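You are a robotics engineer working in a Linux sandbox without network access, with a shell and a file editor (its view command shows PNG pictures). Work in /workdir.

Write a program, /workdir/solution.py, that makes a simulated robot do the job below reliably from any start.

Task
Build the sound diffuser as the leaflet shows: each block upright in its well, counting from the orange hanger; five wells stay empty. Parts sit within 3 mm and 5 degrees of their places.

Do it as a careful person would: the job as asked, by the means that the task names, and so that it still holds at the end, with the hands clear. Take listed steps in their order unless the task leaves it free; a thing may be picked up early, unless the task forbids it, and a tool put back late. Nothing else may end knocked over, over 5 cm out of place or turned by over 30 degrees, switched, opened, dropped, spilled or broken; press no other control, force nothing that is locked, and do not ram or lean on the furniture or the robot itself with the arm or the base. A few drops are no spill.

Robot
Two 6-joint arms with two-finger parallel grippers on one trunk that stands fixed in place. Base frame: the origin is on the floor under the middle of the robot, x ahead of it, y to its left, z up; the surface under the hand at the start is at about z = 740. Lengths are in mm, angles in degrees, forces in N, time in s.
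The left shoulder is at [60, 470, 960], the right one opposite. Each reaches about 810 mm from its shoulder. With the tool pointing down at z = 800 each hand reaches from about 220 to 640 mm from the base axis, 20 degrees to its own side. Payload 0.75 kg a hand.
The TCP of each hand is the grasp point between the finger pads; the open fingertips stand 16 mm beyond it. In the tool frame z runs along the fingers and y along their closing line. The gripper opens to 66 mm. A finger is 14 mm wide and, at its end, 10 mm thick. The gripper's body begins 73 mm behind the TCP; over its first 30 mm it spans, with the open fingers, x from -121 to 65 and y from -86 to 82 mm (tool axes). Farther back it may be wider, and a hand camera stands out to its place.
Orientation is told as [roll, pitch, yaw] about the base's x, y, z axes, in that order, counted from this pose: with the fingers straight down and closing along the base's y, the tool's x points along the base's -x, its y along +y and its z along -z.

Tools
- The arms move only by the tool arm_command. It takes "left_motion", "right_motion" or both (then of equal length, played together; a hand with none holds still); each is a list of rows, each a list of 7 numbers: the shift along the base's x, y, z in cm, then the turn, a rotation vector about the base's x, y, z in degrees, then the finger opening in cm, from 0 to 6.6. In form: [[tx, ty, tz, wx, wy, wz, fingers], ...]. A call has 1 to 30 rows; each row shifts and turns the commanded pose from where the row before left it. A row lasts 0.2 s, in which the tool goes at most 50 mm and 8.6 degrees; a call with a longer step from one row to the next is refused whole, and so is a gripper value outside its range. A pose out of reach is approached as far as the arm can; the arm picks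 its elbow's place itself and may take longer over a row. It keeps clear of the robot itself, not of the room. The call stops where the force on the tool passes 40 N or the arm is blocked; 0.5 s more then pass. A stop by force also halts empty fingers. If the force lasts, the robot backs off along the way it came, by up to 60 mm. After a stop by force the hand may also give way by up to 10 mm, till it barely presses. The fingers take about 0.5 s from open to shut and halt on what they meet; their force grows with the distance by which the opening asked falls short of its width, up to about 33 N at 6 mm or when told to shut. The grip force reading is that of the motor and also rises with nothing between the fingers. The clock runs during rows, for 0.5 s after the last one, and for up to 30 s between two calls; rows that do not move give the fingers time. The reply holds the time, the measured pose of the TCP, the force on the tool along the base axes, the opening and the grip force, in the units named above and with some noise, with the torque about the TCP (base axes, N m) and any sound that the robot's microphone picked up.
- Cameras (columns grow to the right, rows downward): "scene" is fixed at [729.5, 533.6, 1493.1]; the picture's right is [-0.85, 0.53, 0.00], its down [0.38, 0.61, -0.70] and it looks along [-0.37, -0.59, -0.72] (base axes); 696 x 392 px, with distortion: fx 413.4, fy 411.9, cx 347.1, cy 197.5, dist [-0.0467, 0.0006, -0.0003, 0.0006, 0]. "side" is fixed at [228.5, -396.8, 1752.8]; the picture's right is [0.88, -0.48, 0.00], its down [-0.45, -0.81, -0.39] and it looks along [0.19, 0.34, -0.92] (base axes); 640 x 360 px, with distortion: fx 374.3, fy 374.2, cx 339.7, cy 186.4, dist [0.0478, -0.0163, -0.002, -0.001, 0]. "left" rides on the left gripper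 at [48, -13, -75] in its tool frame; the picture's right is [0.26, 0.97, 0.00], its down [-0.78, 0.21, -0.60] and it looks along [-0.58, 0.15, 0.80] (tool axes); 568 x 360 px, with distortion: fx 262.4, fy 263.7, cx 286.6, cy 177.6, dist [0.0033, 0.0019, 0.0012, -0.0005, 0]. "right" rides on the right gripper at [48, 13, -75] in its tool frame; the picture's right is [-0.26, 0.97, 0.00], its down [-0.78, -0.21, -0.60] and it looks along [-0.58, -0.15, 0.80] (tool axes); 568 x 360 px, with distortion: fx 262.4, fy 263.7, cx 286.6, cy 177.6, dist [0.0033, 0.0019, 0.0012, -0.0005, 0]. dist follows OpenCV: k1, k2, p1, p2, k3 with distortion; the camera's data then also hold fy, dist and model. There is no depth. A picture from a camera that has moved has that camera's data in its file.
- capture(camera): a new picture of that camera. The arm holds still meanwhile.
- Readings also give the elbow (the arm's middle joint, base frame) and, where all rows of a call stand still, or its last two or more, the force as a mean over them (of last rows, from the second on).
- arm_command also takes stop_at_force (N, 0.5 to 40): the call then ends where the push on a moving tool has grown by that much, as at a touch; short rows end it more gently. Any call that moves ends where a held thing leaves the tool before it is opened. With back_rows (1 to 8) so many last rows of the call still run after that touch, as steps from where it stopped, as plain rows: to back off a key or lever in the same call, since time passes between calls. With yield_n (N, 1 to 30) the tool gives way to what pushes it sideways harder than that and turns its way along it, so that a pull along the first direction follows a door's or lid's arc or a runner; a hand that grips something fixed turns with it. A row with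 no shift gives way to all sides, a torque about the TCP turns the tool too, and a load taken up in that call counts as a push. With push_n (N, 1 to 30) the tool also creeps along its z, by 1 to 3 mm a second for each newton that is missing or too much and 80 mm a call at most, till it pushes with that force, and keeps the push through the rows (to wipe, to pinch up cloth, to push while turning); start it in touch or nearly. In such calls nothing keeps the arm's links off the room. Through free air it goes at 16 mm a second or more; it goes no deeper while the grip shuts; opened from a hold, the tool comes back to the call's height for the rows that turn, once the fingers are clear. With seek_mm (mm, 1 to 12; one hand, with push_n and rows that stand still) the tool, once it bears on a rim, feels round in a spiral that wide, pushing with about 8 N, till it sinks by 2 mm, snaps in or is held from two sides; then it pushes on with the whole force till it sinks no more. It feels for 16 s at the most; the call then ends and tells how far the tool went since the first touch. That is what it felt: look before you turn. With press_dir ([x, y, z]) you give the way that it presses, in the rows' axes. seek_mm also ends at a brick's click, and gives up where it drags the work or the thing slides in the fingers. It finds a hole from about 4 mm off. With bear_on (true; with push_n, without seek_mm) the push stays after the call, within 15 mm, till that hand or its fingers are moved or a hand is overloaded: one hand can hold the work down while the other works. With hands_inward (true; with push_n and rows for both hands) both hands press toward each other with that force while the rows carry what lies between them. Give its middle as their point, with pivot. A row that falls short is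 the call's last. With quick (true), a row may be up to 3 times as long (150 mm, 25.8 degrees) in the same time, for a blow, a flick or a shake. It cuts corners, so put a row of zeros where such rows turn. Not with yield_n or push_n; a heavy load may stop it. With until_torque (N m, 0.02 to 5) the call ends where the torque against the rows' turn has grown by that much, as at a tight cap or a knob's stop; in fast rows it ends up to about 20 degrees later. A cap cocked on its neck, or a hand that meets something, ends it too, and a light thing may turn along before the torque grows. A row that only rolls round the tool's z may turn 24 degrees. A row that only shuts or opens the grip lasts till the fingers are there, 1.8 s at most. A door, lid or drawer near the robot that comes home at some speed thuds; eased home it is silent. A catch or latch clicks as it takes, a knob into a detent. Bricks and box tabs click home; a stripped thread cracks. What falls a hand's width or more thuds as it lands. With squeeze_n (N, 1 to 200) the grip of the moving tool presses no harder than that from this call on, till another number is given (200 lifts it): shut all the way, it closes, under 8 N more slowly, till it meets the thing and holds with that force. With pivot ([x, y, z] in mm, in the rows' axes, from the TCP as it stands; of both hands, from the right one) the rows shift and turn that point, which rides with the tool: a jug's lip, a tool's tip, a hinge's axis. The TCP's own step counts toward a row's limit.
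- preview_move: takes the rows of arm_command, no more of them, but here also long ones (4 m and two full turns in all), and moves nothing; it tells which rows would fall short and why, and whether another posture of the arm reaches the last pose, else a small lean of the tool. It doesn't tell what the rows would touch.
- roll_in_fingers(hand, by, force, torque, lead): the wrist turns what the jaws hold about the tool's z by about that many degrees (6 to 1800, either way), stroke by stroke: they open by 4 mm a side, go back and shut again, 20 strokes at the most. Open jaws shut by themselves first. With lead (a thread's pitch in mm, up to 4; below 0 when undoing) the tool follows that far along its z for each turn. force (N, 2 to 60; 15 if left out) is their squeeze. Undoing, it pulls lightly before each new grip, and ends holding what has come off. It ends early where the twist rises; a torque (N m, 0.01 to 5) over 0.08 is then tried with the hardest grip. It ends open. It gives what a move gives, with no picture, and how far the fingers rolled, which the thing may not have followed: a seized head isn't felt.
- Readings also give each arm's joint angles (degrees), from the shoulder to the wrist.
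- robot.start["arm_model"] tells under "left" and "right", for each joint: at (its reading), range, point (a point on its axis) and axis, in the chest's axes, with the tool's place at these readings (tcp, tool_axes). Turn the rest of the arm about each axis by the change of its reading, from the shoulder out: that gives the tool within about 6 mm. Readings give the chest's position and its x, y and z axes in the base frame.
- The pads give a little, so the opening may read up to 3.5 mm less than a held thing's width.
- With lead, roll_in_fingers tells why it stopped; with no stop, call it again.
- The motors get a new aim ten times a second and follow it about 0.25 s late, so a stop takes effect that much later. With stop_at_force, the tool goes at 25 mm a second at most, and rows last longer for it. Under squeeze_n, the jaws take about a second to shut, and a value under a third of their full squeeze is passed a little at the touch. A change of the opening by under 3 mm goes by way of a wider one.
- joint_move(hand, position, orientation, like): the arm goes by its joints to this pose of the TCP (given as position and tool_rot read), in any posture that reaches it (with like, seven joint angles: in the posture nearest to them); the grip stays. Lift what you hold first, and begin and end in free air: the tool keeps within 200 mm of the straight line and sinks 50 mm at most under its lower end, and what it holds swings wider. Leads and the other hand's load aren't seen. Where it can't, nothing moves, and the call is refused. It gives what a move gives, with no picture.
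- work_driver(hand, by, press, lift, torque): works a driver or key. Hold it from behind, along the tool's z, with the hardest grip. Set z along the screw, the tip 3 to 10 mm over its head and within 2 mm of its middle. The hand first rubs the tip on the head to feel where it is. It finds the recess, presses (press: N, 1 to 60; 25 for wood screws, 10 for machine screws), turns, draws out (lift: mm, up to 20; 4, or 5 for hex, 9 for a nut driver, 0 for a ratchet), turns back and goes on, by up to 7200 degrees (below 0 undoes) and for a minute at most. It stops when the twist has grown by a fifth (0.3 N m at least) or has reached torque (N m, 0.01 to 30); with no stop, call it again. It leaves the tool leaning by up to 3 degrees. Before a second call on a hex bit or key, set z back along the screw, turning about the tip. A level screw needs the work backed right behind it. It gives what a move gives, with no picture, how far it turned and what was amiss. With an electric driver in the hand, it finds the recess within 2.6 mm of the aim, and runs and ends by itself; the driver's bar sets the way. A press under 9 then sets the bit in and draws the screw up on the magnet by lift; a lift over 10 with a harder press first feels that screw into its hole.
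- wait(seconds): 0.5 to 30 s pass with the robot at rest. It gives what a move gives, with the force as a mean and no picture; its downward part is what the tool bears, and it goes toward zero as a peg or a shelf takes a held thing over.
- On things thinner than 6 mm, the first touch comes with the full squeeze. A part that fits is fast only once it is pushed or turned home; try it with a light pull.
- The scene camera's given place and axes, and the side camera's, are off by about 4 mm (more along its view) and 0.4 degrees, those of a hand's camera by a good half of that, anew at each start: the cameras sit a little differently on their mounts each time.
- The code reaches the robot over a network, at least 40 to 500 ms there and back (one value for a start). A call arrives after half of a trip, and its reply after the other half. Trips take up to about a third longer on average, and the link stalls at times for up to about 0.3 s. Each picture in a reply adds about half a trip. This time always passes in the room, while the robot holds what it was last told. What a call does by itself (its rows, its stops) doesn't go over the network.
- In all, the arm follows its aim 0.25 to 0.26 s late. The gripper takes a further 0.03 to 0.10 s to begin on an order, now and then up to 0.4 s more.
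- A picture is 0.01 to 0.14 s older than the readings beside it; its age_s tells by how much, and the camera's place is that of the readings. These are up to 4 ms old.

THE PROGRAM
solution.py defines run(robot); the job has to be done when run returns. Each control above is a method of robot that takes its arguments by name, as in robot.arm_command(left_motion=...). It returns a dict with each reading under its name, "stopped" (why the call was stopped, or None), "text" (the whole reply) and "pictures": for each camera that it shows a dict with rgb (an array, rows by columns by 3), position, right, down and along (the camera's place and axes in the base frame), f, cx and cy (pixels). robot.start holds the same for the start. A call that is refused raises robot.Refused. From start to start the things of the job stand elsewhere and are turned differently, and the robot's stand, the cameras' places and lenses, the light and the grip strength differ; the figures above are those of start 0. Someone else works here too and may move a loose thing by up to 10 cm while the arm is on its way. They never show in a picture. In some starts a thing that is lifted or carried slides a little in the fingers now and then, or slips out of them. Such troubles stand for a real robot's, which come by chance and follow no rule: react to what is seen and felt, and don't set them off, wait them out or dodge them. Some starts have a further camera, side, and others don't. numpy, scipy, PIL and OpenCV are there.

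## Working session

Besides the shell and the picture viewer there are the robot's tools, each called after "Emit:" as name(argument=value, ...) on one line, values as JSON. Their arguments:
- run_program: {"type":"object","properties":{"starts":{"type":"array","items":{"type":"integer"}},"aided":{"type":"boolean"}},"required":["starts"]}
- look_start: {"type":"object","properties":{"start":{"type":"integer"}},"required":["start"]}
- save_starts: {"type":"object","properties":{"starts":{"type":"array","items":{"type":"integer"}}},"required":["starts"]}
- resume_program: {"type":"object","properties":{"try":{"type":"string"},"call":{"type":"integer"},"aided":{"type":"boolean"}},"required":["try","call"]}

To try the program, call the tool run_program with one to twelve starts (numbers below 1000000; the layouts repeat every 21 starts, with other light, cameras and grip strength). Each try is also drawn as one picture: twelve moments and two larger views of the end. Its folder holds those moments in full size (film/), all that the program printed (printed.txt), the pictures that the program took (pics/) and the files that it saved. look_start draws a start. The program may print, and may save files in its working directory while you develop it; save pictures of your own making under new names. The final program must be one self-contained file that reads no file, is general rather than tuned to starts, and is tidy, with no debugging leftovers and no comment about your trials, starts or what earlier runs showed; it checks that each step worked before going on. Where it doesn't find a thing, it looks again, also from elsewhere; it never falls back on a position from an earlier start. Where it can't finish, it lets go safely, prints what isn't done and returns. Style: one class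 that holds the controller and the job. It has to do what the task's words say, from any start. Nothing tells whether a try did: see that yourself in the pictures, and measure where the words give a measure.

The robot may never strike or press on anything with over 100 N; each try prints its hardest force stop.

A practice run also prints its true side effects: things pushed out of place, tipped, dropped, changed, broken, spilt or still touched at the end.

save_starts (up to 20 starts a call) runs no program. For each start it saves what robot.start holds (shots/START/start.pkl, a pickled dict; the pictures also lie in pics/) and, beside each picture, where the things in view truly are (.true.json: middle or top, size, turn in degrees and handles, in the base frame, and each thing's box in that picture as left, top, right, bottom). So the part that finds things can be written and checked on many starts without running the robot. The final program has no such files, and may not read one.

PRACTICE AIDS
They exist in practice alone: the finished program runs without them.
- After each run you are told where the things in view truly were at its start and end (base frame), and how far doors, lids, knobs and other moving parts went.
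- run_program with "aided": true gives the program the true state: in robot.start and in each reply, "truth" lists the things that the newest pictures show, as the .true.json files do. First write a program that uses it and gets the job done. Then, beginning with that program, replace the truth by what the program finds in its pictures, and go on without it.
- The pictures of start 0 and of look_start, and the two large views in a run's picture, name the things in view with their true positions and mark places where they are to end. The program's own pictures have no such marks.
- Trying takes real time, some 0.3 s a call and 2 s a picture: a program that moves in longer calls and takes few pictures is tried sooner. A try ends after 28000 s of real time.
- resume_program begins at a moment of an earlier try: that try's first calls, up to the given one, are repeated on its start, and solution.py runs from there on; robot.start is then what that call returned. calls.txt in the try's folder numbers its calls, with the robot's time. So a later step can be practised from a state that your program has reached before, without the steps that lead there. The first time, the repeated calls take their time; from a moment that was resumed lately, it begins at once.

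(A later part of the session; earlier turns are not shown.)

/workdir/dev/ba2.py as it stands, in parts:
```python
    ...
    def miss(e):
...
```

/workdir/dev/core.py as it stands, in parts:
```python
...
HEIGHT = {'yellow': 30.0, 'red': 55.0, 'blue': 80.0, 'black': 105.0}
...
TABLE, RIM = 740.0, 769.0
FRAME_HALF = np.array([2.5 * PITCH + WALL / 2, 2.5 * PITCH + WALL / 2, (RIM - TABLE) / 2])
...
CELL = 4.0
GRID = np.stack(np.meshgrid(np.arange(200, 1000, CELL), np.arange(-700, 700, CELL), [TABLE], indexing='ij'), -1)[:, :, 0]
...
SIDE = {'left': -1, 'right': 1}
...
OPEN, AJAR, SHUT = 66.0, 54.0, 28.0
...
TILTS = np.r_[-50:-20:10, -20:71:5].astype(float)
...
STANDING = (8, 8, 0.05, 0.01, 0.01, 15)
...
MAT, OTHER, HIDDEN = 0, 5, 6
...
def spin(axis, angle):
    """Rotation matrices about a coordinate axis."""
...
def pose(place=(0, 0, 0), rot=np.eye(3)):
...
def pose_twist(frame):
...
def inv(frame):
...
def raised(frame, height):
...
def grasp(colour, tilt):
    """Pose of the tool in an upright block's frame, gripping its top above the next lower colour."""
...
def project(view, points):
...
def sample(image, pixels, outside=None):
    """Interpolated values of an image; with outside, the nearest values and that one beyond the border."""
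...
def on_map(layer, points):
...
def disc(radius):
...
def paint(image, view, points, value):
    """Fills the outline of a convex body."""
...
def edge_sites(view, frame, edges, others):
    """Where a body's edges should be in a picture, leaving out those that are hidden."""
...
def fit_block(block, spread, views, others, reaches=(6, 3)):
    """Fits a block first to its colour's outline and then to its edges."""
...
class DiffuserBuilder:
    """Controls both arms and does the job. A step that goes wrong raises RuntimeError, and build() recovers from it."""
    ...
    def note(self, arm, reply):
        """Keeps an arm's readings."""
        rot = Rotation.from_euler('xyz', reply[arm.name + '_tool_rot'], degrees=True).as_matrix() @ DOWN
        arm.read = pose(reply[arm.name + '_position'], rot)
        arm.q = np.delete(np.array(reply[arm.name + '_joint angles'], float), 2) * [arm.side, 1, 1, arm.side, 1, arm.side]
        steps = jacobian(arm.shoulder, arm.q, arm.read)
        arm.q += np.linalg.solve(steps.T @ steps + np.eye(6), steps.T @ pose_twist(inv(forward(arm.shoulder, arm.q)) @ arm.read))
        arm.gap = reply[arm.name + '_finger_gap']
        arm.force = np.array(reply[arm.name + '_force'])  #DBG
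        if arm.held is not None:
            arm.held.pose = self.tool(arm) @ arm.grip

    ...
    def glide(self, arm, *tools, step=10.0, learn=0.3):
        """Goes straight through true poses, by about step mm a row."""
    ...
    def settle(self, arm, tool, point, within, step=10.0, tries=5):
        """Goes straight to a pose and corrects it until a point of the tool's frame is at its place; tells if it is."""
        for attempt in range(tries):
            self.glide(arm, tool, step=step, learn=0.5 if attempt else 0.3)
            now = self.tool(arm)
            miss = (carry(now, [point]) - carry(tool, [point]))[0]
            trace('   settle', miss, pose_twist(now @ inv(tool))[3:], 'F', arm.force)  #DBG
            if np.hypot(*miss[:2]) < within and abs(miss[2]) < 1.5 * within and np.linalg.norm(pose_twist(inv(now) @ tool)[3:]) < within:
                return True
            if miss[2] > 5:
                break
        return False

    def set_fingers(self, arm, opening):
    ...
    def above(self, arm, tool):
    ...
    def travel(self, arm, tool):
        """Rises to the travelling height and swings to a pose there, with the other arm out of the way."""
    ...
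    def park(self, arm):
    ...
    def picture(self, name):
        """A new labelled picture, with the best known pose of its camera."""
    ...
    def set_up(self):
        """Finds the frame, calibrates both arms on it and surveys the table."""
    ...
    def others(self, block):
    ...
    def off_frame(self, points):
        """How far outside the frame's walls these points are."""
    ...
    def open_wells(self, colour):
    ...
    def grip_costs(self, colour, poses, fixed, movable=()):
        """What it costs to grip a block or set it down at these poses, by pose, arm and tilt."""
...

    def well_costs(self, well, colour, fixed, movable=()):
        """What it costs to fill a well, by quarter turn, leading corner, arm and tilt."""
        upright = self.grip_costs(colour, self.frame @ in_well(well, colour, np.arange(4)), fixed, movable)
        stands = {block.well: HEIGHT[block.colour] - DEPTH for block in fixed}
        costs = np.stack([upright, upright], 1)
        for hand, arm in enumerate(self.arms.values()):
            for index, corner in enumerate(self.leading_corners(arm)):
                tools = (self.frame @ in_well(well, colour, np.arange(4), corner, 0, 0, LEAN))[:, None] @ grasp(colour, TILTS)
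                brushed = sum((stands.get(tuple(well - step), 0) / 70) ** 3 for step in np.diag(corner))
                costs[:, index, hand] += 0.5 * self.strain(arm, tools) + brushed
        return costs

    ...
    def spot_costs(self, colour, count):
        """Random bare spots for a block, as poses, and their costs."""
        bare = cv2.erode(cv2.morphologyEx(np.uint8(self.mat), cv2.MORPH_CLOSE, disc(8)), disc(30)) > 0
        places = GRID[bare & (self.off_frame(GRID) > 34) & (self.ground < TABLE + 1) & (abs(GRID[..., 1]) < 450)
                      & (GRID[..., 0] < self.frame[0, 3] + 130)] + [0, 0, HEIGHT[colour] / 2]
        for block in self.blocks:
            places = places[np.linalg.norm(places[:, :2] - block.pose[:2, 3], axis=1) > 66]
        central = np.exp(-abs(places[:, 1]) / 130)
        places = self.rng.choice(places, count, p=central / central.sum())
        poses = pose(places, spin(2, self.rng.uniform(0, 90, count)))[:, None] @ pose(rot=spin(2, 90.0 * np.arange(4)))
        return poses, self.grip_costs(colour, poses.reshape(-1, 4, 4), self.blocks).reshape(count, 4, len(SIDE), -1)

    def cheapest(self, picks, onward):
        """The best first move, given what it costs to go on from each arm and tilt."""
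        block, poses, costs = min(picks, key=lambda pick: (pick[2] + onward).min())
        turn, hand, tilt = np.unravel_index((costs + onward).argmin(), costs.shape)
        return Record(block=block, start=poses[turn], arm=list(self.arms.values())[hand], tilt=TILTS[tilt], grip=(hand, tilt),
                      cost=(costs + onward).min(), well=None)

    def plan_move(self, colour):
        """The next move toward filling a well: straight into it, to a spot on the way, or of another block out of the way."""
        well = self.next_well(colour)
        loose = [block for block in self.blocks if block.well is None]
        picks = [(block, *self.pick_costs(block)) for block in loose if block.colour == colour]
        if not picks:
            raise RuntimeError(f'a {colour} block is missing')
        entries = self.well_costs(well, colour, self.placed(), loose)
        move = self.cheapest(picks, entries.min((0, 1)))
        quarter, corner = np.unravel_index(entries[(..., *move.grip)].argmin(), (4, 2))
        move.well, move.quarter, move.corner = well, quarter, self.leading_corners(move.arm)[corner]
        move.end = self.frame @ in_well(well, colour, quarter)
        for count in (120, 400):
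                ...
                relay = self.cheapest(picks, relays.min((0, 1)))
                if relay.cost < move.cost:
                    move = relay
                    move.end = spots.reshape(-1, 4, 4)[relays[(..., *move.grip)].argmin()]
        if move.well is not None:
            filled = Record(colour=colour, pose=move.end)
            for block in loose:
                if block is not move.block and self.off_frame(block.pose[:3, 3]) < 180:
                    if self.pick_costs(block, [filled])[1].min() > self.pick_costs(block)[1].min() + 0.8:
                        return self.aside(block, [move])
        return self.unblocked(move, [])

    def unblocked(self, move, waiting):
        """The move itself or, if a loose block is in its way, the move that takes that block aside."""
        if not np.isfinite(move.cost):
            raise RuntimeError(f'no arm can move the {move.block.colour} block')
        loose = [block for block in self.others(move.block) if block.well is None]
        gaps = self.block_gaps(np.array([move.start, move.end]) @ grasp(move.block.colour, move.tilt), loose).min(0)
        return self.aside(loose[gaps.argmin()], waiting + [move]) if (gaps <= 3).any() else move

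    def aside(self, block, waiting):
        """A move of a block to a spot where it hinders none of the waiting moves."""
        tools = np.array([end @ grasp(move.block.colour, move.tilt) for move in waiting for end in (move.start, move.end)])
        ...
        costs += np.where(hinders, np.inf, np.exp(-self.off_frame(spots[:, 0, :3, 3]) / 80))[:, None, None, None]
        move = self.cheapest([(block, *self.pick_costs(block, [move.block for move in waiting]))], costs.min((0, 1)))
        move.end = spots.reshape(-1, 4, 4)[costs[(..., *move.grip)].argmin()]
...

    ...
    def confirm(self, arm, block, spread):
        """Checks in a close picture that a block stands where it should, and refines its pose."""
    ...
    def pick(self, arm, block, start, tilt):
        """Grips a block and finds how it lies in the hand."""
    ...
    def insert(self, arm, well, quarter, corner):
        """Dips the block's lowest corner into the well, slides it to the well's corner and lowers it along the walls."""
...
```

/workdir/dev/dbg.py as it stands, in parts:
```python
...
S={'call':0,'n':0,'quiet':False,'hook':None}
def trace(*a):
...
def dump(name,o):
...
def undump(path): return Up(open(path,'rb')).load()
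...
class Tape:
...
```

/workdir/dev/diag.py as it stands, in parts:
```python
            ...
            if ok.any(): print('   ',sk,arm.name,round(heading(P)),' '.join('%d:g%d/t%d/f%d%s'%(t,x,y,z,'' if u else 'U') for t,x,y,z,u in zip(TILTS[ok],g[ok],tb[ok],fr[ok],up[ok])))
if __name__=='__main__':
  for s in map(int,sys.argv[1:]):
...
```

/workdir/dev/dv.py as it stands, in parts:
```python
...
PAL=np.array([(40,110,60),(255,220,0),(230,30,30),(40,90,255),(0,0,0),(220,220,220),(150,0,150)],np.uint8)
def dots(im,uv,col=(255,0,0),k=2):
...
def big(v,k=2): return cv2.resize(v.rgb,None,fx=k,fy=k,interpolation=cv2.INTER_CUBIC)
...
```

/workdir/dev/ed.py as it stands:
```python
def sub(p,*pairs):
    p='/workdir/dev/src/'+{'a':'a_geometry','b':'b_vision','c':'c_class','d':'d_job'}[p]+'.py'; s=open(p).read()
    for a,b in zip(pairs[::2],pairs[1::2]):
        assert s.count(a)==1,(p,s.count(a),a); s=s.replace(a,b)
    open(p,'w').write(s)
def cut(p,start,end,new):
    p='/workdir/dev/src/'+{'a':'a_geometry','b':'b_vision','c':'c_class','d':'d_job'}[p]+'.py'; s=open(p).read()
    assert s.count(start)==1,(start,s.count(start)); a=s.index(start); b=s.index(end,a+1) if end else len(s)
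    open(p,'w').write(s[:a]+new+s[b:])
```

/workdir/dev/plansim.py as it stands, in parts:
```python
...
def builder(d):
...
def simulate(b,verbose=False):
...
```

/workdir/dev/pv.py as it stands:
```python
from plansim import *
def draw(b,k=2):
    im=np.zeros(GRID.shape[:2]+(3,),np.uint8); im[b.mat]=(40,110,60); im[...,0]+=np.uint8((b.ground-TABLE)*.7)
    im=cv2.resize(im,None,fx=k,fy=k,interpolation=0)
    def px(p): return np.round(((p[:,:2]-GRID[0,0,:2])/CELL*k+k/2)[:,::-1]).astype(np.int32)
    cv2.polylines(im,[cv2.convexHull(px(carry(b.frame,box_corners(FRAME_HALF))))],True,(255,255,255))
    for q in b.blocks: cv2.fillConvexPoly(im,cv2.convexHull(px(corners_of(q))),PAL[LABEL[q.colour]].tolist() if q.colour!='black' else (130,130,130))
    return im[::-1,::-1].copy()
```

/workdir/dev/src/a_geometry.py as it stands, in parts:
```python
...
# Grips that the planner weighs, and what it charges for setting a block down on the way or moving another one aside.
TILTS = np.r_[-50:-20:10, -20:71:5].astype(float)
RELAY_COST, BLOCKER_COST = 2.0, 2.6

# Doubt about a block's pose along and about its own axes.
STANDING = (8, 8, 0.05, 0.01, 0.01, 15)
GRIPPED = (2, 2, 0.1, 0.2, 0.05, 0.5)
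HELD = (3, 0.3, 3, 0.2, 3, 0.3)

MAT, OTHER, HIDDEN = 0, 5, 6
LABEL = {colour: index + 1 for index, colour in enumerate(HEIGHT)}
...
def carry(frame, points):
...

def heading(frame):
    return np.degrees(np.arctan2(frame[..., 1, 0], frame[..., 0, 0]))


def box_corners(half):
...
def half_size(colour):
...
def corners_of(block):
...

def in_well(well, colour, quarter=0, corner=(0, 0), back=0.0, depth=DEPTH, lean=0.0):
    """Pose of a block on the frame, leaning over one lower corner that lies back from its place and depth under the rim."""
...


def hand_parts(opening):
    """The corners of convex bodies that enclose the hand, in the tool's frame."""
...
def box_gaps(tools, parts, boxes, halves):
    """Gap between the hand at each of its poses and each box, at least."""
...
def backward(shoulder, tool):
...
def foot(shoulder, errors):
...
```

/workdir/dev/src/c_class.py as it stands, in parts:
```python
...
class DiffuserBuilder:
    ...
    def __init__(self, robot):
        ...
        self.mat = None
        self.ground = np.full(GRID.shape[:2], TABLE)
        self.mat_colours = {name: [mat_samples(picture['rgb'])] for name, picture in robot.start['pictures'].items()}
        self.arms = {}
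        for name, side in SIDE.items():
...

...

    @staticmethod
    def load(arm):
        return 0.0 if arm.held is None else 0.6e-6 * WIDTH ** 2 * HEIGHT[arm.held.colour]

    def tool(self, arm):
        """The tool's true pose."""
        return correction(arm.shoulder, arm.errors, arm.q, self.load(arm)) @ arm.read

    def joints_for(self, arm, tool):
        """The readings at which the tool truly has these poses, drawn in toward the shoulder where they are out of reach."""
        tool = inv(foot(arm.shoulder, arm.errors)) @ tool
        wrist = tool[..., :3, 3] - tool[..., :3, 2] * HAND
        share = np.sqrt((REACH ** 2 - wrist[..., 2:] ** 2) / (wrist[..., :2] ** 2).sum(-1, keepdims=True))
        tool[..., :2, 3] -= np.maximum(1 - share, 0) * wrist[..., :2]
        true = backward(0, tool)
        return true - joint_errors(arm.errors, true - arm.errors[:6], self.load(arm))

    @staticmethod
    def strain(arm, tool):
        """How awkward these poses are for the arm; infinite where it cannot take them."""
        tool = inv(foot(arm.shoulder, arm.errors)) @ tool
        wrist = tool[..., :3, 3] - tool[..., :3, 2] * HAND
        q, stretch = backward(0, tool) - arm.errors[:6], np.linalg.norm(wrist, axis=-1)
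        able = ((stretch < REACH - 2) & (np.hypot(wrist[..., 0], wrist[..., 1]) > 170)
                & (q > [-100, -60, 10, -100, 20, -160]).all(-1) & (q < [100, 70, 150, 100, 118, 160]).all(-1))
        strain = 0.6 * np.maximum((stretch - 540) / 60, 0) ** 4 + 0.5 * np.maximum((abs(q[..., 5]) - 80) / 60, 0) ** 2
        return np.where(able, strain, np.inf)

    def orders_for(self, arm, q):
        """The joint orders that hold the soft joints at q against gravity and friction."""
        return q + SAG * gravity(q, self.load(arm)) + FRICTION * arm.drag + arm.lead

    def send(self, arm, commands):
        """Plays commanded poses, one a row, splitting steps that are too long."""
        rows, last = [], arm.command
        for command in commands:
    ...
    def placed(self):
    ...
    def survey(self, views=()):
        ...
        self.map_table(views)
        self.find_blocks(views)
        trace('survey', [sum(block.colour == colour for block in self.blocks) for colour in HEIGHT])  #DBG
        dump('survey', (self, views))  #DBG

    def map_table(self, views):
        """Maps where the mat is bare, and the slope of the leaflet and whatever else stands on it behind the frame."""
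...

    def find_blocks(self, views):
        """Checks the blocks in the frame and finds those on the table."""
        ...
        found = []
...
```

```bash
cd /workdir/dev; python - <<'E'
from ed import *
sub('c',"""            if miss[2] > 5:
                break""","""            if miss[2] > 4 and arm.force[2] > 9:
                break""",
"""        arm.force = np.array(reply[arm.name + '_force'])  #DBG""","""        arm.force = np.array(reply[arm.name + '_force'])""")
E
python build.py; cat > ../solution.py <<'E'
import sys
sys.path.insert(0,'/workdir/dev')
from core import *
import traceback, time
def run(robot):
    b=DiffuserBuilder(Tape(robot)); t0=time.time()
    try:
        b.set_up(); trace('time',time.time()-t0,time.process_time())
        done=[]
        for skew in (12,-20,28,-36,-12,20,-28,44):
            best=None
            for k in b.blocks:
                if any(k is d for d in done): continue
                poses=k.pose@pose(rot=spin(2,90.*np.arange(4)+skew))
                c=b.grip_costs(k.colour,poses,b.others(k))+0.02*abs(TILTS-50)
                if min(np.linalg.norm(o.pose[:2,3]-k.pose[:2,3]) for o in b.others(k))<72 or b.off_frame(k.pose[:3,3])<50: continue
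                c+=0.5*sum(d.colour==k.colour for d in done)-0.3*(k.colour=='yellow')
                if best is None or c.min()<best[0]: best=(c.min(),k,poses,np.unravel_index(c.argmin(),c.shape))
            _,k,poses,(turn,hand,ti)=best; done.append(k)
            arm=list(b.arms.values())[hand]; hold=grasp(k.colour,TILTS[ti]); k.pose=poses[turn]@pose(rot=spin(2,-skew)); hold=pose(rot=spin(2,skew))@hold
            trace('SKEW',skew,k.colour,arm.name,TILTS[ti],k.pose[:2,3],best[0])
            arm.opening=OPEN
            b.travel(arm,b.above(arm,k.pose@hold)); b.glide(arm,raised(k.pose@hold,32),step=15); b.confirm(arm,k,STANDING)
            b.settle(arm,k.pose@hold,(0,0,0),2.0,step=6,tries=3)
            def look(tag):
                v=b.picture(arm.name); F=[fit_block(Record(colour=k.colour,pose=k.pose@pose(rot=spin(2,a))),(6,6,1,2,2,10),[v],b.others(k),(12,6,3)) for a in (0,skew/2,skew)]
                f=max(F,key=lambda f:f.matched); trace('  ',tag,'gap',arm.gap,pose_twist(inv(k.pose)@f.pose),f.matched,f.shown,'F',arm.force); return f
            b.set_fingers(arm,SHUT); look('shut')
            b.set_fingers(arm,SHUT); look('shut2')
            b.set_fingers(arm,AJAR); b.set_fingers(arm,SHUT); look('again')
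            b.set_fingers(arm,OPEN); k.pose=look('open').pose
        for arm in b.arms.values(): b.park(arm)
    except Exception: trace(traceback.format_exc())
    trace('time',time.time()-t0,time.process_time())
E
```

```text
(no output)
```

Emit:
run_program(starts=[13,14])

```text
start 13: the program ran to its end; ended at 283 s after 119 calls; force stops 0; side effects: none; picture: runs/014_start13/film.png
truly, at the start (base frame, mm): diffuser block middle [303.0, 145.0, 780.0], turned -120.0 degrees; diffuser block middle [307.0, 68.0, 767.0], turned 65.0 degrees; diffuser block middle [354.0, -64.0, 792.0], turned 40.0 degrees; diffuser block middle [409.0, 411.0, 755.0], turned -132.0 degrees; diffuser block middle [498.0, 275.0, 755.0], turned 89.0 degrees; diffuser block middle [551.0, -213.0, 792.0], turned 72.0 degrees; diffuser block middle [535.0, 408.0, 780.0], turned 77.0 degrees; diffuser block middle [495.0, -114.0, 767.0], turned -81.0 degrees; diffuser block middle [476.0, -211.0, 792.0], turned -112.0 degrees; diffuser block middle [652.0, -68.0, 767.0], turned 137.0 degrees; diffuser block middle [556.0, 316.0, 755.0], turned 13.0 degrees; diffuser block middle [385.0, 325.0, 780.0], turned -151.0 degrees; diffuser block middle [706.0, 226.0, 780.0], turned -172.0 degrees; diffuser block middle [608.0, 413.0, 755.0], turned 28.0 degrees; diffuser block middle [566.0, -72.0, 767.0], turned 18.0 degrees; diffuser block middle [356.0, -131.0, 792.0], turned 96.0 degrees
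truly, at the end (base frame, mm): diffuser block middle [305.0, 149.0, 780.0], turned -140.0 degrees; diffuser block middle [307.0, 68.0, 767.0], turned 65.0 degrees; diffuser block middle [354.0, -64.0, 792.0], turned 40.0 degrees; diffuser block middle [409.0, 411.0, 755.0], turned -132.0 degrees; diffuser block middle [498.0, 275.0, 755.0], turned 89.0 degrees; diffuser block middle [551.0, -213.0, 792.0], turned 72.0 degrees; diffuser block middle [535.0, 408.0, 780.0], turned 77.0 degrees; diffuser block middle [495.0, -114.0, 767.0], turned -81.0 degrees; diffuser block middle [476.0, -211.0, 792.0], turned -112.0 degrees; diffuser block middle [652.0, -68.0, 767.0], turned 137.0 degrees; diffuser block middle [556.0, 316.0, 755.0], turned 13.0 degrees; diffuser block middle [385.0, 325.0, 780.0], turned -151.0 degrees; diffuser block middle [706.0, 226.0, 780.0], turned -172.0 degrees; diffuser block middle [608.0, 413.0, 755.0], turned 28.0 degrees; diffuser block middle [566.0, -72.0, 767.0], turned 18.0 degrees; diffuser block middle [356.0, -131.0, 792.0], turned 96.0 degrees

start 14: the program ran to its end; ended at 348 s after 179 calls; force stops 0; side effects: none; picture: runs/014_start14/film.png
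truly, at the start (base frame, mm): diffuser block middle [402.0, 178.0, 780.0], turned 21.0 degrees; diffuser block middle [324.0, -298.0, 767.0], turned 148.0 degrees; diffuser block middle [419.0, -177.0, 792.0], turned -36.0 degrees; diffuser block middle [306.0, 158.0, 755.0], turned -157.0 degrees; diffuser block middle [394.0, 298.0, 755.0], turned -69.0 degrees; diffuser block middle [341.0, -191.0, 792.0], turned 129.0 degrees; diffuser block middle [575.0, 198.0, 780.0], turned -104.0 degrees; diffuser block middle [515.0, -341.0, 767.0], turned 149.0 degrees; diffuser block middle [409.0, -260.0, 792.0], turned -105.0 degrees; diffuser block middle [319.0, 72.0, 767.0], turned 11.0 degrees; diffuser block middle [532.0, 318.0, 755.0], turned -82.0 degrees; diffuser block middle [470.0, 192.0, 780.0], turned 43.0 degrees; diffuser block middle [684.0, 226.0, 780.0], turned -78.0 degrees; diffuser block middle [620.0, 281.0, 755.0], turned -151.0 degrees; diffuser block middle [650.0, -126.0, 767.0], turned 173.0 degrees; diffuser block middle [310.0, -35.0, 792.0], turned 108.0 degrees
truly, at the end (base frame, mm): diffuser block middle [402.0, 178.0, 780.0], turned 21.0 degrees; diffuser block middle [324.0, -298.0, 767.0], turned 148.0 degrees; diffuser block middle [419.0, -177.0, 792.0], turned -36.0 degrees; diffuser block middle [306.0, 158.0, 755.0], turned -157.0 degrees; diffuser block middle [394.0, 298.0, 755.0], turned -69.0 degrees; diffuser block middle [341.0, -191.0, 792.0], turned 129.0 degrees; diffuser block middle [576.0, 194.0, 780.0], turned -84.0 degrees; diffuser block middle [515.0, -341.0, 767.0], turned 148.0 degrees; diffuser block middle [409.0, -260.0, 792.0], turned -105.0 degrees; diffuser block middle [319.0, 72.0, 767.0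], turned 11.0 degrees; diffuser block middle [534.0, 316.0, 755.0], turned -95.0 degrees; diffuser block middle [470.0, 192.0, 780.0], turned 43.0 degrees; diffuser block middle [690.0, 220.0, 780.0], turned -48.0 degrees; diffuser block middle [622.0, 282.0, 755.0], turned -137.0 degrees; diffuser block middle [650.0, -126.0, 767.0], turned 173.0 degrees; diffuser block middle [310.0, -35.0, 792.0], turned 108.0 degrees
```

```bash
cd /workdir/runs; for s in 13 14; do grep -v "found\|confirm\|settle\|calibrated" 014_start$s/out.txt | cut -c1-200; done
```

```text
  53 frame [464. 122. 769.] 0.0
  86 survey [5, 5, 5, 5]
  86 time 175.1689612865448 31.180889129
  86 SKEW 12 yellow left 25.0 [630.6 326. ] 0.3471895252297434
  92    shut gap 37.1 [-0.1 -0.3 -0.7 -0.  -1.2  9.9] 53 55 F [-4.3  1.2  3.3]
  94    shut2 gap 37.3 [-0.1 -0.3 -0.6 -0.2 -1.1 10. ] 51 56 F [-3.2  1.3  4.8]
  97    again gap 37.0 [-0.2 -0.2 -0.6  0.2 -1.3 10.4] 53 55 F [-0.2  1.1  4.5]
  99    open gap 66.1 [ 0.3 -0.  -0.9  0.4 -1.2 10.8] 69 80 F [-3.5  2.2  3.1]
  99 SKEW -20 blue right 50.0 [301.9 146.5] 0.35299449933763627
 108    shut gap 37.1 [  4.2   0.6  -0.3  -1.2   0.8 -15.2] 49 59 F [ 1.  -0.5  3.4]
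 110    shut2 gap 37.1 [  4.1   0.6  -0.5  -1.6   0.4 -17.2] 64 78 F [ 1.4 -1.1  3.5]
 113    again gap 37.0 [  4.4   1.1  -0.9  -0.9   0.4 -17.2] 61 77 F [-0.3 -4.1  2.4]
 115    open gap 66.2 [  6.3  -1.6  -1.8  -0.2  -0.7 -19.5] 78 90 F [-0.2  0.9 -0.9]
 115 SKEW 28 black right 40.0 [ 474.6 -209.1] 0.42448807264327865
 119 Traceback (most recent call last):
  File "solution.py", line 23, in run
                                                                                         ~~~~~~~~~^^^^^^^^^^^^^^^^
    raise RuntimeError(f'a {block.colour} block is not where it should be')
RuntimeError: a black block is not where it should be

 119 time 234.29893445968628 33.944231382
  53 frame [468.  28. 769.] 0.0
  86 survey [5, 5, 5, 5]
  86 time 165.16917991638184 30.985187157
  86 SKEW 12 yellow left 40.0 [622.7 289.5] 0.137459547230739
  92    shut gap 37.3 [ 1.6  2.4  0.2  0.4 -3.1 13.3] 46 51 F [-6.3 -0.4  2.9]
  94    shut2 gap 37.3 [ 1.6  2.7  0.2  0.4 -3.1 13.3] 46 52 F [-5.5  0.5  3. ]
  97    again gap 37.3 [ 2.   2.9 -0.3  0.5 -3.4 14. ] 47 51 F [-3.5  0.8  3.3]
  99    open gap 66.3 [ 0.8  2.8 -0.2  0.1 -1.1 13.1] 78 80 F [-5.3  1.9  3.4]
  99 SKEW -20 black right 50.0 [ 609.2 -191. ] 0.3497881419383363
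 107    shut gap 37.1 [  6.1  -1.6  -0.5   0.6  -0.7 -20.4] 51 56 F [-6.1 -5.8  3.3]
 109    shut2 gap 37.4 [  4.8   1.1   0.1   0.3  -1.2 -15.4] 42 72 F [-6.  -5.6  2.3]
 112    again gap 37.4 [  7.   -0.8  -0.6   0.3  -1.4 -21. ] 52 55 F [-1.  -1.3  3.1]
 114    open gap 66.3 [  6.6   0.   -0.8  -0.1  -0.3 -21. ] 68 86 F [-1.7 -0.7  0.7]
 114 SKEW 28 blue left 50.0 [687.6 234.1] 0.32476161368866563
 122    shut gap 36.9 [ 8.3  5.8 -0.5  0.  -1.3 28.1] 50 56 F [ 5.3 -1.8  2.5]
 124    shut2 gap 36.9 [ 8.2  5.7 -0.5 -0.1 -1.4 28.1] 50 56 F [ 4.3 -1.4  2.8]
 127    again gap 37.0 [ 8.6  5.2 -0.7  0.3 -0.8 27.9] 54 57 F [-5.3  0.4  3.7]
 129    open gap 65.8 [ 8.8  5.2 -0.8  0.3 -0.9 27.8] 80 89 F [-3.3  0.3  2.4]
 129 SKEW -36 red right 50.0 [ 517.8 -332.6] 0.6965165592233142
 138    shut gap 51.5 [ 0.8 -1.3 -1.  -0.7 -0.5  2.2] 76 98 F [-9.1 -0.1  4.3]
 140    shut2 gap 51.5 [ 0.5 -1.3 -1.  -0.7 -0.4  2.1] 82 98 F [-8.1  0.8  4.2]
 143    again gap 51.6 [ 0.4 -1.5 -1.1 -0.5 -0.5  2.1] 78 98 F [-2.  -0.8  0.8]
 145    open gap 65.8 [ 0.4 -1.  -1.  -0.5 -0.5 -0.7] 97 114 F [-1.5  0.2  0.3]
 145 SKEW -12 yellow left 40.0 [535.  325.6] 0.8417365411175644
 154    shut gap 36.9 [ 1.6  2.3 -0.4  1.8 -3.2 -6.6] 34 51 F [-8.9  0.9  4.6]
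 156    shut2 gap 36.9 [  0.9   1.3   0.    0.4  -2.  -13.6] 34 53 F [-7.4  0.8  3.7]
 159    again gap 37.1 [  2.    1.8   0.1  -0.   -1.  -12.6] 50 52 F [-5.6  1.2  2.9]
 161    open gap 65.9 [  2.1   2.    0.    0.3  -1.1 -11.9] 79 80 F [-7.2  0.2  2.1]
 161 SKEW 20 blue left 45.0 [577.8 205.9] 0.9143031905298766
 168    shut gap 37.5 [ 5.1  2.9  0.1 -1.5 -1.2 22.4] 58 59 F [-2.6  1.   3.4]
 170    shut2 gap 37.5 [ 5.2  3.   0.1 -1.5 -1.3 22.4] 58 58 F [-2.7  0.2  2.7]
 173    again gap 37.1 [ 4.6  2.6 -0.1 -0.3 -0.9 19.4] 52 57 F [ 0.4 -0.2  2.7]
 175    open gap 66.0 [ 5.1  2.7 -0.3  0.3 -0.9 20.4] 86 89 F [-3.2 -0.2  1.4]
 175 SKEW -28 black left 50.0 [ 343.6 -182.3] 0.9586370105015471
 179 Traceback (most recent call last):
  File "solution.py", line 23, in run
                                                                                         ~~~~~~~~~^^^^^^^^^^^^^^^^
    raise RuntimeError(f'a {block.colour} block is not where it should be')
RuntimeError: a black block is not where it should be

 179 time 301.9384479522705 38.737132184
```

```bash
cd /workdir/dev; grep confirm ../runs/014_start13/out.txt | tail -1;  grep confirm ../runs/014_start14/out.txt; cat > vv.py <<'E'
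from dv import *
from dbg import undump
def load(run,call): return undump(glob.glob(f'../runs/{run}/views/{call:04d}.pkl')[0])
def panel(v,blocks,frame=None,k=1):
    im=big(v,k); im=np.uint8(255*(im/255.)**0.6)
    for b in blocks:
        _,px,_,_=edge_sites(v,b.pose,partial(block_edges,half_size(b.colour)),[o for o in blocks if o is not b]); dots(im,px[::2],(255,0,255),k)
    return np.hstack([im,cv2.resize(PAL[v.labels],None,fx=k,fy=k,interpolation=0)])
if __name__=='__main__':
    R=[]
    for a in sys.argv[1:]:
        run,call=a.split(':'); v,f,B,A=load(run,int(call)); R.append(panel(v,B))
    cv2.imwrite('z.png',np.vstack(R)[...,::-1])
E
python vv.py 014_start13:119 014_start14:179 013_start9:165
```

```text
  File "/workdir/dev/core.py", line 1067, in confirm
  89   confirm [-0.6 -0.   0.   0.  -0.  -0.1] 66 78 votes 51 0
 104   confirm [-1.3  0.9 -0.   0.  -0.  -2.3] 52 75 votes 42 1
 119   confirm [-2.1 -1.6 -0.   0.  -0.  -0.1] 59 68 votes 42 0
 135   confirm [-1.3  1.8 -0.  -0.  -0.  -0.8] 68 74 votes 36 3
 151   confirm [-0.6  1.  -0.  -0.  -0.  -0.6] 52 61 votes 49 0
 165   confirm [-1.4 -0.1 -0.   0.  -0.   0. ] 71 74 votes 38 2
 179   confirm [-2.6  2.  -0.   0.  -0.   0.4] 48 68 votes 10 9
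    b.travel(arm,b.above(arm,k.pose@hold)); b.glide(arm,raised(k.pose@hold,32),step=15); b.confirm(arm,k,STANDING)
  File "/workdir/dev/core.py", line 1067, in confirm
```

View /workdir/dev/z.png

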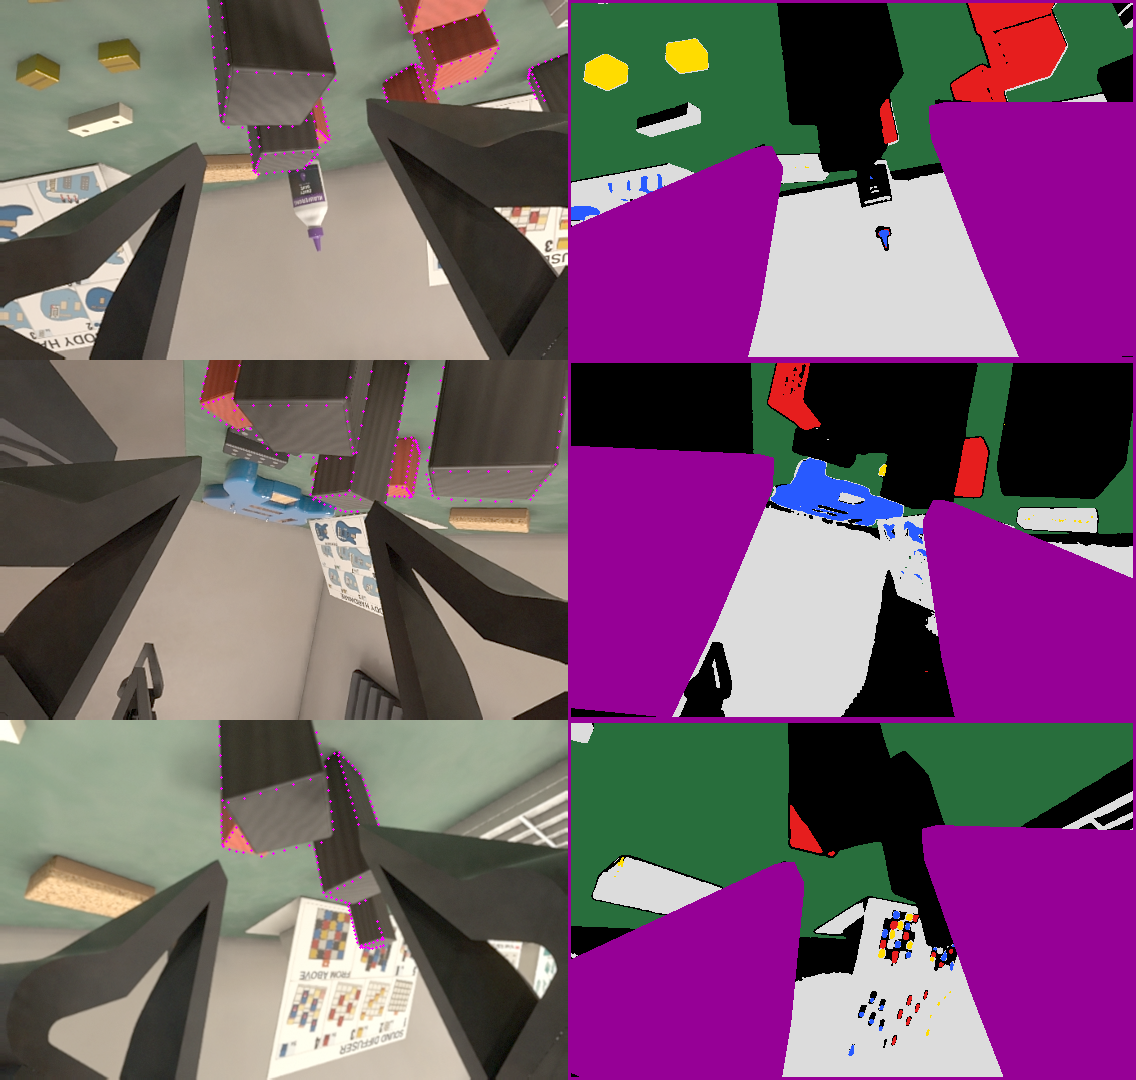

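```bash
cd /workdir/dev; python - <<'E'
from ed import *
sub('a',"""TILTS = np.r_[-50:-20:10, -20:71:5].astype(float)
RELAY_COST, BLOCKER_COST = 2.0, 2.6
""","""# A block that is gripped askew turns square as the fingers close, which brings far ones within reach.
TILTS = np.r_[-50:-20:10, -20:45:5, 45:63:2.5, 65, 70]
SKEWS = (0, -10, 10, -20, 20)
RELAY_COST, BLOCKER_COST, SKEW_COST = 2.0, 2.6, 0.07
""",
"""STANDING = (8, 8, 0.05, 0.01, 0.01, 15)
GRIPPED = (2, 2, 0.1, 0.2, 0.05, 0.5)
""","""STANDING = (8, 8, 0.05, 0.01, 0.01, 15)
GRIPPED = (4, 2, 1.5, 0.2, 0.3, 0.5)
""")
cut('d',"    @staticmethod\n    def block_gaps","    def well_costs",'''    @staticmethod
    def block_gaps(tools, opening, blocks):
        return box_gaps(tools, hand_parts(opening), np.array([block.pose for block in blocks]).reshape(-1, 4, 4),
                        np.array([half_size(block.colour) for block in blocks]).reshape(-1, 3))

    def grip_costs(self, colour, poses, fixed, movable=(), opening=AJAR):
        """What it costs to grip a block or set it down at these poses, by pose, arm and tilt."""
        tools = poses[:, None] @ grasp(colour, TILTS)
        costs = np.stack([np.maximum(self.strain(arm, tools), self.strain(arm, raised(tools, 90))) for arm in self.arms.values()], 1)
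        able = np.isfinite(costs).any(1)
        tools, parts = tools[able], hand_parts(opening)
        points = carry(tools, parts.reshape(-1, 3))
        least = np.c_[(points[..., 2] - on_map(self.ground, points)).min(1), self.block_gaps(tools, opening, fixed),
                      box_gaps(tools, parts, raised(self.frame, -FRAME_HALF[2])[None], FRAME_HALF[None])].min(1)
        gaps = self.block_gaps(tools, opening, movable)
        crowding = np.zeros(able.shape)
        crowding[able] = np.where(least > 2.5, 0.3 * np.exp(-abs(least) / 6), np.inf)
        crowding[able] += np.where(gaps > 3, 0.3 * np.exp(-abs(gaps) / 6), BLOCKER_COST).sum(1)
        crowding[able] += BLOCKER_COST * ((points[..., 2] < TABLE + 30) & (on_map(self.room, points) < 12)).any(1)
        return costs + crowding[:, None] + 0.2 * (TILTS / 40) ** 2

    def pick_costs(self, block, fixed=()):
        """The poses that a block can be made to take between the fingers, with the finger openings and costs."""
        movable = [other for other in self.others(block) if other.well is None]
        ways = [way for way in block.pose @ SYMMETRIES if way[2, 2] > -0.5 and abs(way[2, 1]) < 0.5]
        poses, openings, costs = [], [], []
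        for skew in SKEWS:
            turned = pose(block.pose[:3, 3], spin(2, skew) @ np.array(ways)[:, :3, :3])
            poses += list(turned)
            openings += [AJAR + abs(skew) / 2] * len(ways)
            costs += list(self.grip_costs(block.colour, turned, self.placed() + list(fixed), movable, openings[-1])
                          + SKEW_COST * abs(skew))
        return Record(block=block, poses=poses, openings=openings, costs=np.array(costs))

''')
sub('a',"""def heading(frame):""","""def heading(frame):""",
"""def in_well(""","""def in_well(""")
sub('d',"""        bare = cv2.erode(cv2.morphologyEx(np.uint8(self.mat), cv2.MORPH_CLOSE, disc(8)), disc(30)) > 0
        places = GRID[bare & (self.off_frame(GRID) > 34) & (self.ground < TABLE + 1) & (abs(GRID[..., 1]) < 450)
""","""        places = GRID[(self.room > 42) & (self.off_frame(GRID) > 34) & (self.ground < TABLE + 1) & (abs(GRID[..., 1]) < 450)
""",
"""        block, poses, costs = min(picks, key=lambda pick: (pick[2] + onward).min())
        turn, hand, tilt = np.unravel_index((costs + onward).argmin(), costs.shape)
        return Record(block=block, start=poses[turn], arm=list(self.arms.values())[hand], tilt=TILTS[tilt], grip=(hand, tilt),
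                      cost=(costs + onward).min(), well=None)
""","""        pick = min(picks, key=lambda pick: (pick.costs + onward).min())
        way, hand, tilt = np.unravel_index((pick.costs + onward).argmin(), pick.costs.shape)
        return Record(block=pick.block, start=pick.poses[way], opening=pick.openings[way], arm=list(self.arms.values())[hand],
                      tilt=TILTS[tilt], grip=(hand, tilt), cost=(pick.costs + onward).min(), well=None)
""",
"picks = [(block, *self.pick_costs(block)) for","picks = [self.pick_costs(block) for",
"if self.pick_costs(block, [filled])[1].min() > self.pick_costs(block)[1].min() + 0.8:","if self.pick_costs(block, [filled]).costs.min() > self.pick_costs(block).costs.min() + 1.5:",
"@ grasp(move.block.colour, move.tilt), loose).min(0)","@ grasp(move.block.colour, move.tilt), move.opening, loose).min(0)",
"self.cheapest([(block, *self.pick_costs(block, [move.block for move in waiting]))], costs.min((0, 1)))","self.cheapest([self.pick_costs(block, [move.block for move in waiting])], costs.min((0, 1)))")
sub('a',"""MAT, OTHER, HIDDEN""","""# The turns that leave a block as it is.
SYMMETRIES = np.array([[[cos, -sin * flip, 0, 0], [sin, cos * flip, 0, 0], [0, 0, flip, 0], [0, 0, 0, 1]]
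                       for flip in (1, -1) for cos, sin in ((1, 0), (0, 1), (-1, 0), (0, -1))], float)

MAT, OTHER, HIDDEN""")
sub('c',"""        self.find_blocks(views)
        trace""","""        self.find_blocks(views)
        self.map_room(views)
        trace""",
"""    def find_blocks(self, views):""",'''    def ground_labels(self, view, points):
        """The labels that a picture shows at points of the table, where the blocks and the frame do not hide them."""
        cover = np.zeros(view.labels.shape, np.uint8)
        for corners in [corners_of(block) for block in self.blocks] + [carry(raised(self.frame, -FRAME_HALF[2]), box_corners(FRAME_HALF))]:
            paint(cover, view, corners, 1)
        labels = np.where(cv2.dilate(cover, np.ones((7, 7), np.uint8)), np.uint8(HIDDEN), view.labels)
        return sample(labels, project(view, points), HIDDEN)

    def map_room(self, views):
        """Maps how far each place of the mat is from its border and from things that are no part of the job."""
        labels = np.array([self.ground_labels(view, GRID) for view in views])
        self.votes = 0.3 * self.votes + (labels == MAT).sum(0) - 1.5 * ((labels != MAT) & (labels != HIDDEN)).sum(0)
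        taken = self.off_frame(GRID) < 24
        for block in self.blocks:
            taken |= np.linalg.norm(GRID[..., :2] - block.pose[:2, 3], axis=2) < 34
        self.votes[taken] = np.maximum(self.votes[taken], 1)
        self.room = CELL * cv2.distanceTransform(np.uint8(self.votes > 0), cv2.DIST_L2, 5)

    def find_blocks(self, views):''',
"""        self.ground = np.full(GRID.shape[:2], TABLE)
""","""        self.ground = np.full(GRID.shape[:2], TABLE)
        self.votes = self.room = np.zeros(GRID.shape[:2])
""")
E
python build.py; rm b_*.pkl; cat > allplan.py <<'E'
from pv import *
import dbg; dbg.S['quiet']=True
def get(s):
    g=sorted(glob.glob(f'../runs/*_start{s}/survey_*.pkl'))
    if not os.path.exists(f'b_{s}.pkl'):
        if g:
            run=os.path.dirname(g[-1]); d,V=undump(sorted(glob.glob(run+'/survey_*.pkl'))[0]); b=builder(d)
        elif os.path.exists(f'cal7_{s}.pkl'):
            b,L=pickle.load(open(f'cal7_{s}.pkl','rb')); V=[v for v in L['views'] if v.name in SIDE]; b.mat=None; b.blocks=[]; b.frame[2,3]=RIM; b.map_table(V); b.find_blocks(V)
        else: return
        b.votes=0; b.map_room(V); pickle.dump(b,open(f'b_{s}.pkl','wb'))
    return pickle.load(open(f'b_{s}.pkl','rb'))
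if __name__=='__main__':
  for s in map(int,sys.argv[1:]):
    b=get(s)
    if b is None: continue
    print(s,len(b.blocks),simulate(b,len(sys.argv)==2),flush=True)
    if len(b.placed())<20:
        c=next(c for c in HEIGHT if b.open_wells(c)); print('    wells',b.open_wells(c),'stuck',[(k.colour,k.pose[:2,3].round(),round(heading(k.pose))) for k in b.blocks if k.well is None and not np.isfinite(b.pick_costs(k).costs.min())])
E
cat > z.py <<'E'
from allplan import *
R=[]
for s in (0,5,9,12,13,20):
    b=get(s); b.mat=b.room>0; im=draw(b,1); m=(b.room>42)[::-1,::-1]; im[m&(im==(40,110,60)).all(2)]=(70,170,90); R.append(cv2.resize(im[25:],None,fx=1.8,fy=1.8,interpolation=0))
cv2.imwrite('z.png',np.vstack([np.hstack(R[i:i+2]) for i in (0,2,4)])[...,::-1])
E
python z.py
```

```text
(no output)
```

View /workdir/dev/z.png

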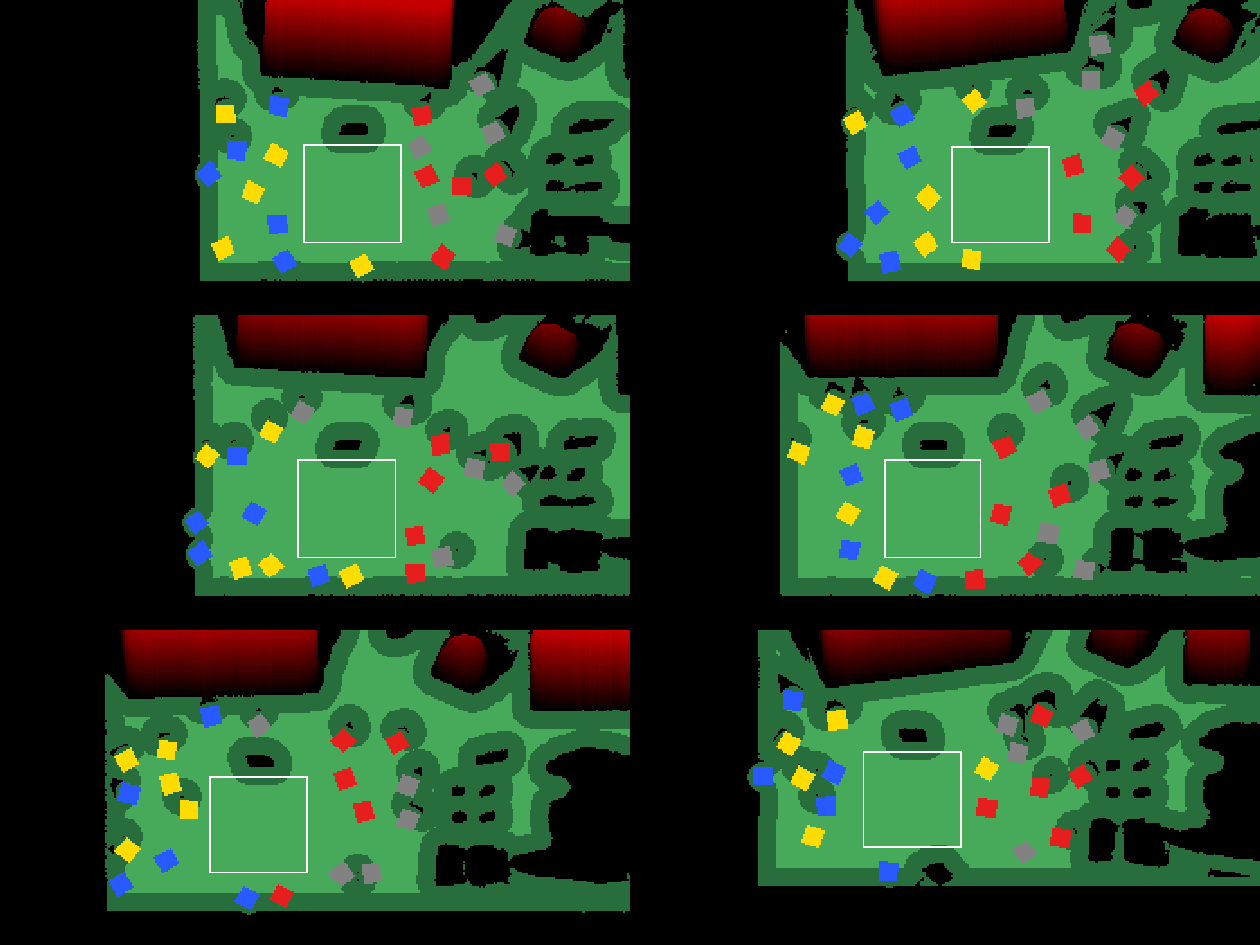

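```bash
cd /workdir/dev; python - <<'E'
from ed import *
sub('d',"points[..., 2] < TABLE + 30) &","points[..., 2] < TABLE + 14) &")
E
python build.py; (python allplan.py 0 1 2 3 4 5 6 7 > o1.txt 2>&1 &  python allplan.py 8 9 10 11 12 13 14 20 > o2.txt 2>&1; wait); cat o1.txt o2.txt
```

```text
0 20 moves 23 aside 0 tilts -20..52 cpu 41
1 20 moves 24 aside 1 tilts -40..52 cpu 51
2 20 moves 24 aside 1 tilts -5..50 cpu 45
3 20 moves 24 aside 1 tilts -50..47 cpu 56
4 20 moves 25 aside 1 tilts 0..55 cpu 56
   FAIL no arm can move the yellow block 4
5 20 moves 5 aside 0 tilts 0..30 cpu 14
    wells [(2, 3)] stuck [('yellow', array([671., -67.]), 40)]
6 20 moves 24 aside 2 tilts -50..50 cpu 66
7 20 moves 23 aside 2 tilts -15..47 cpu 44
8 20 moves 22 aside 2 tilts 0..50 cpu 52
9 20 moves 22 aside 1 tilts -20..57 cpu 34
10 20 moves 21 aside 0 tilts -15..50 cpu 24
11 20 moves 24 aside 2 tilts -50..57 cpu 56
12 20 moves 24 aside 1 tilts -30..57 cpu 41
13 20 moves 25 aside 1 tilts -30..47 cpu 37
14 20 moves 25 aside 3 tilts -40..57 cpu 63
   FAIL no arm can move the yellow block 0
20 19 moves 0 aside 0 tilts 0..0 cpu 11
    wells [(0, 4), (1, 0), (2, 3), (3, 2), (4, 1)] stuck []
```

```bash
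cd /workdir/dev; cat > z.py <<'E'
from allplan import *
def info(b,arm,tool):
    tool = inv(foot(arm.shoulder, arm.errors)) @ tool
    wrist = tool[..., :3, 3] - tool[..., :3, 2] * HAND
    return backward(0, tool) - arm.errors[:6], np.linalg.norm(wrist, axis=-1)
def show(b,P,c,tag):
    tools=P@grasp(c,TILTS); parts=hand_parts(AJAR)
    pts=carry(tools,parts.reshape(-1,3)); g=(pts[...,2]-on_map(b.ground,pts)).min(1)
    fr=box_gaps(tools,parts,raised(b.frame,-FRAME_HALF[2])[None],FRAME_HALF[None])[:,0]
    for arm in b.arms.values():
        q,st=info(b,arm,tools); q2,st2=info(b,arm,raised(tools,90))
        for i in np.nonzero((st<606)&(g>0)&(fr>-3))[0]: print(tag,arm.name,round(heading(P)),TILTS[i],'st %.0f %.0f g %.0f f %.0f'%(st[i],st2[i],g[i],fr[i]),q[i].round(),q2[i,3:].round())
b=get(5); k=[k for k in b.blocks if abs(k.pose[0,3]-671)<2][0]
for sk in (10,20):
  for t in range(4): show(b,k.pose@pose(rot=spin(2,90.*t+sk)),'yellow',sk)
b=get(20); print(b.frame[:3,3],heading(b.frame),[a.errors[10:13] for a in b.arms.values()])
for t in range(4): show(b,b.frame@in_well((0,4),'yellow',t),'yellow','well')
E
python z.py; python - <<'E'
import sys; sys.path.insert(0,'/workdir/dev')
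from allplan import *
b=get(5); print(simulate(b,True))
E
```

```text
10 right 50 45.0 st 597 597 g 14 f 4 [ 28.  74.  30.  27.  37. -37.] [ 23.  45. -31.]
10 right 50 47.5 st 592 591 g 14 f -0 [ 28.  72.  36.  33.  32. -43.] [ 27.  39. -36.]
20 right 60 47.5 st 605 603 g 14 f 11 [ 26.  80.  19.  37.  46. -51.] [ 33.  52. -46.]
20 right 60 50.0 st 600 598 g 14 f 11 [ 25.  77.  27.  44.  41. -58.] [ 39.  47. -51.]
20 right 60 52.5 st 596 593 g 14 f 11 [ 25.  75.  32.  50.  38. -65.] [ 44.  43. -57.]
20 right 60 55.0 st 593 588 g 14 f 10 [ 25.  74.  35.  57.  36. -72.] [ 50.  40. -63.]
20 right 60 57.5 st 590 584 g 11 f 10 [ 25.  74.  38.  64.  34. -79.] [ 56.  38. -69.]
20 right 60 60.0 st 587 580 g 7 f 10 [ 24.  74.  40.  72.  34. -86.] [ 63.  36. -76.]
20 right 60 62.5 st 585 577 g 2 f 7 [ 24.  74.  41.  79.  33. -93.] [ 70.  35. -83.]
[520.  70. 769.] 0.0 [array([12.04,  0.55, -1.47]), array([ 4.28,  0.55, -0.63])]
well right 0 45.0 st 603 605 g 32 f 3 [ 49.  76.  23. -40.  56.  61.] [-36.  65.  53.]
well right 0 47.5 st 599 600 g 32 f 3 [ 49.  74.  28. -45.  53.  66.] [-41.  60.  58.]
well right 0 50.0 st 596 596 g 32 f 3 [ 50.  73.  32. -50.  50.  70.] [-45.  56.  62.]
well right 0 52.5 st 593 592 g 32 f 3 [ 50.  72.  35. -54.  49.  75.] [-49.  54.  67.]
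well right 0 55.0 st 590 588 g 32 f 3 [ 51.  71.  37. -59.  48.  80.] [-54.  52.  71.]
well right 0 57.5 st 588 584 g 29 f 0 [ 51.  71.  39. -64.  47.  84.] [-58.  51.  75.]
yellow right 25.0 [354.  39.] 126 ((1, 0), array([ 1, -1])) 0 0.4
yellow right 5.0 [321. -62.] -10 ((0, 4), array([-1,  1])) 90 0.2
yellow right 25.0 [457.  34.] 43 ((4, 1), array([-1,  1])) 90 0.5
yellow left 30.0 [624. 195.] -58 [316. -24.] -27 2.5
yellow right 0.0 [316. -24.] -27 ((3, 2), array([-1,  1])) 0 0.2
   FAIL no arm can move the yellow block 4
moves 5 aside 0 tilts 0..30 cpu 18
```

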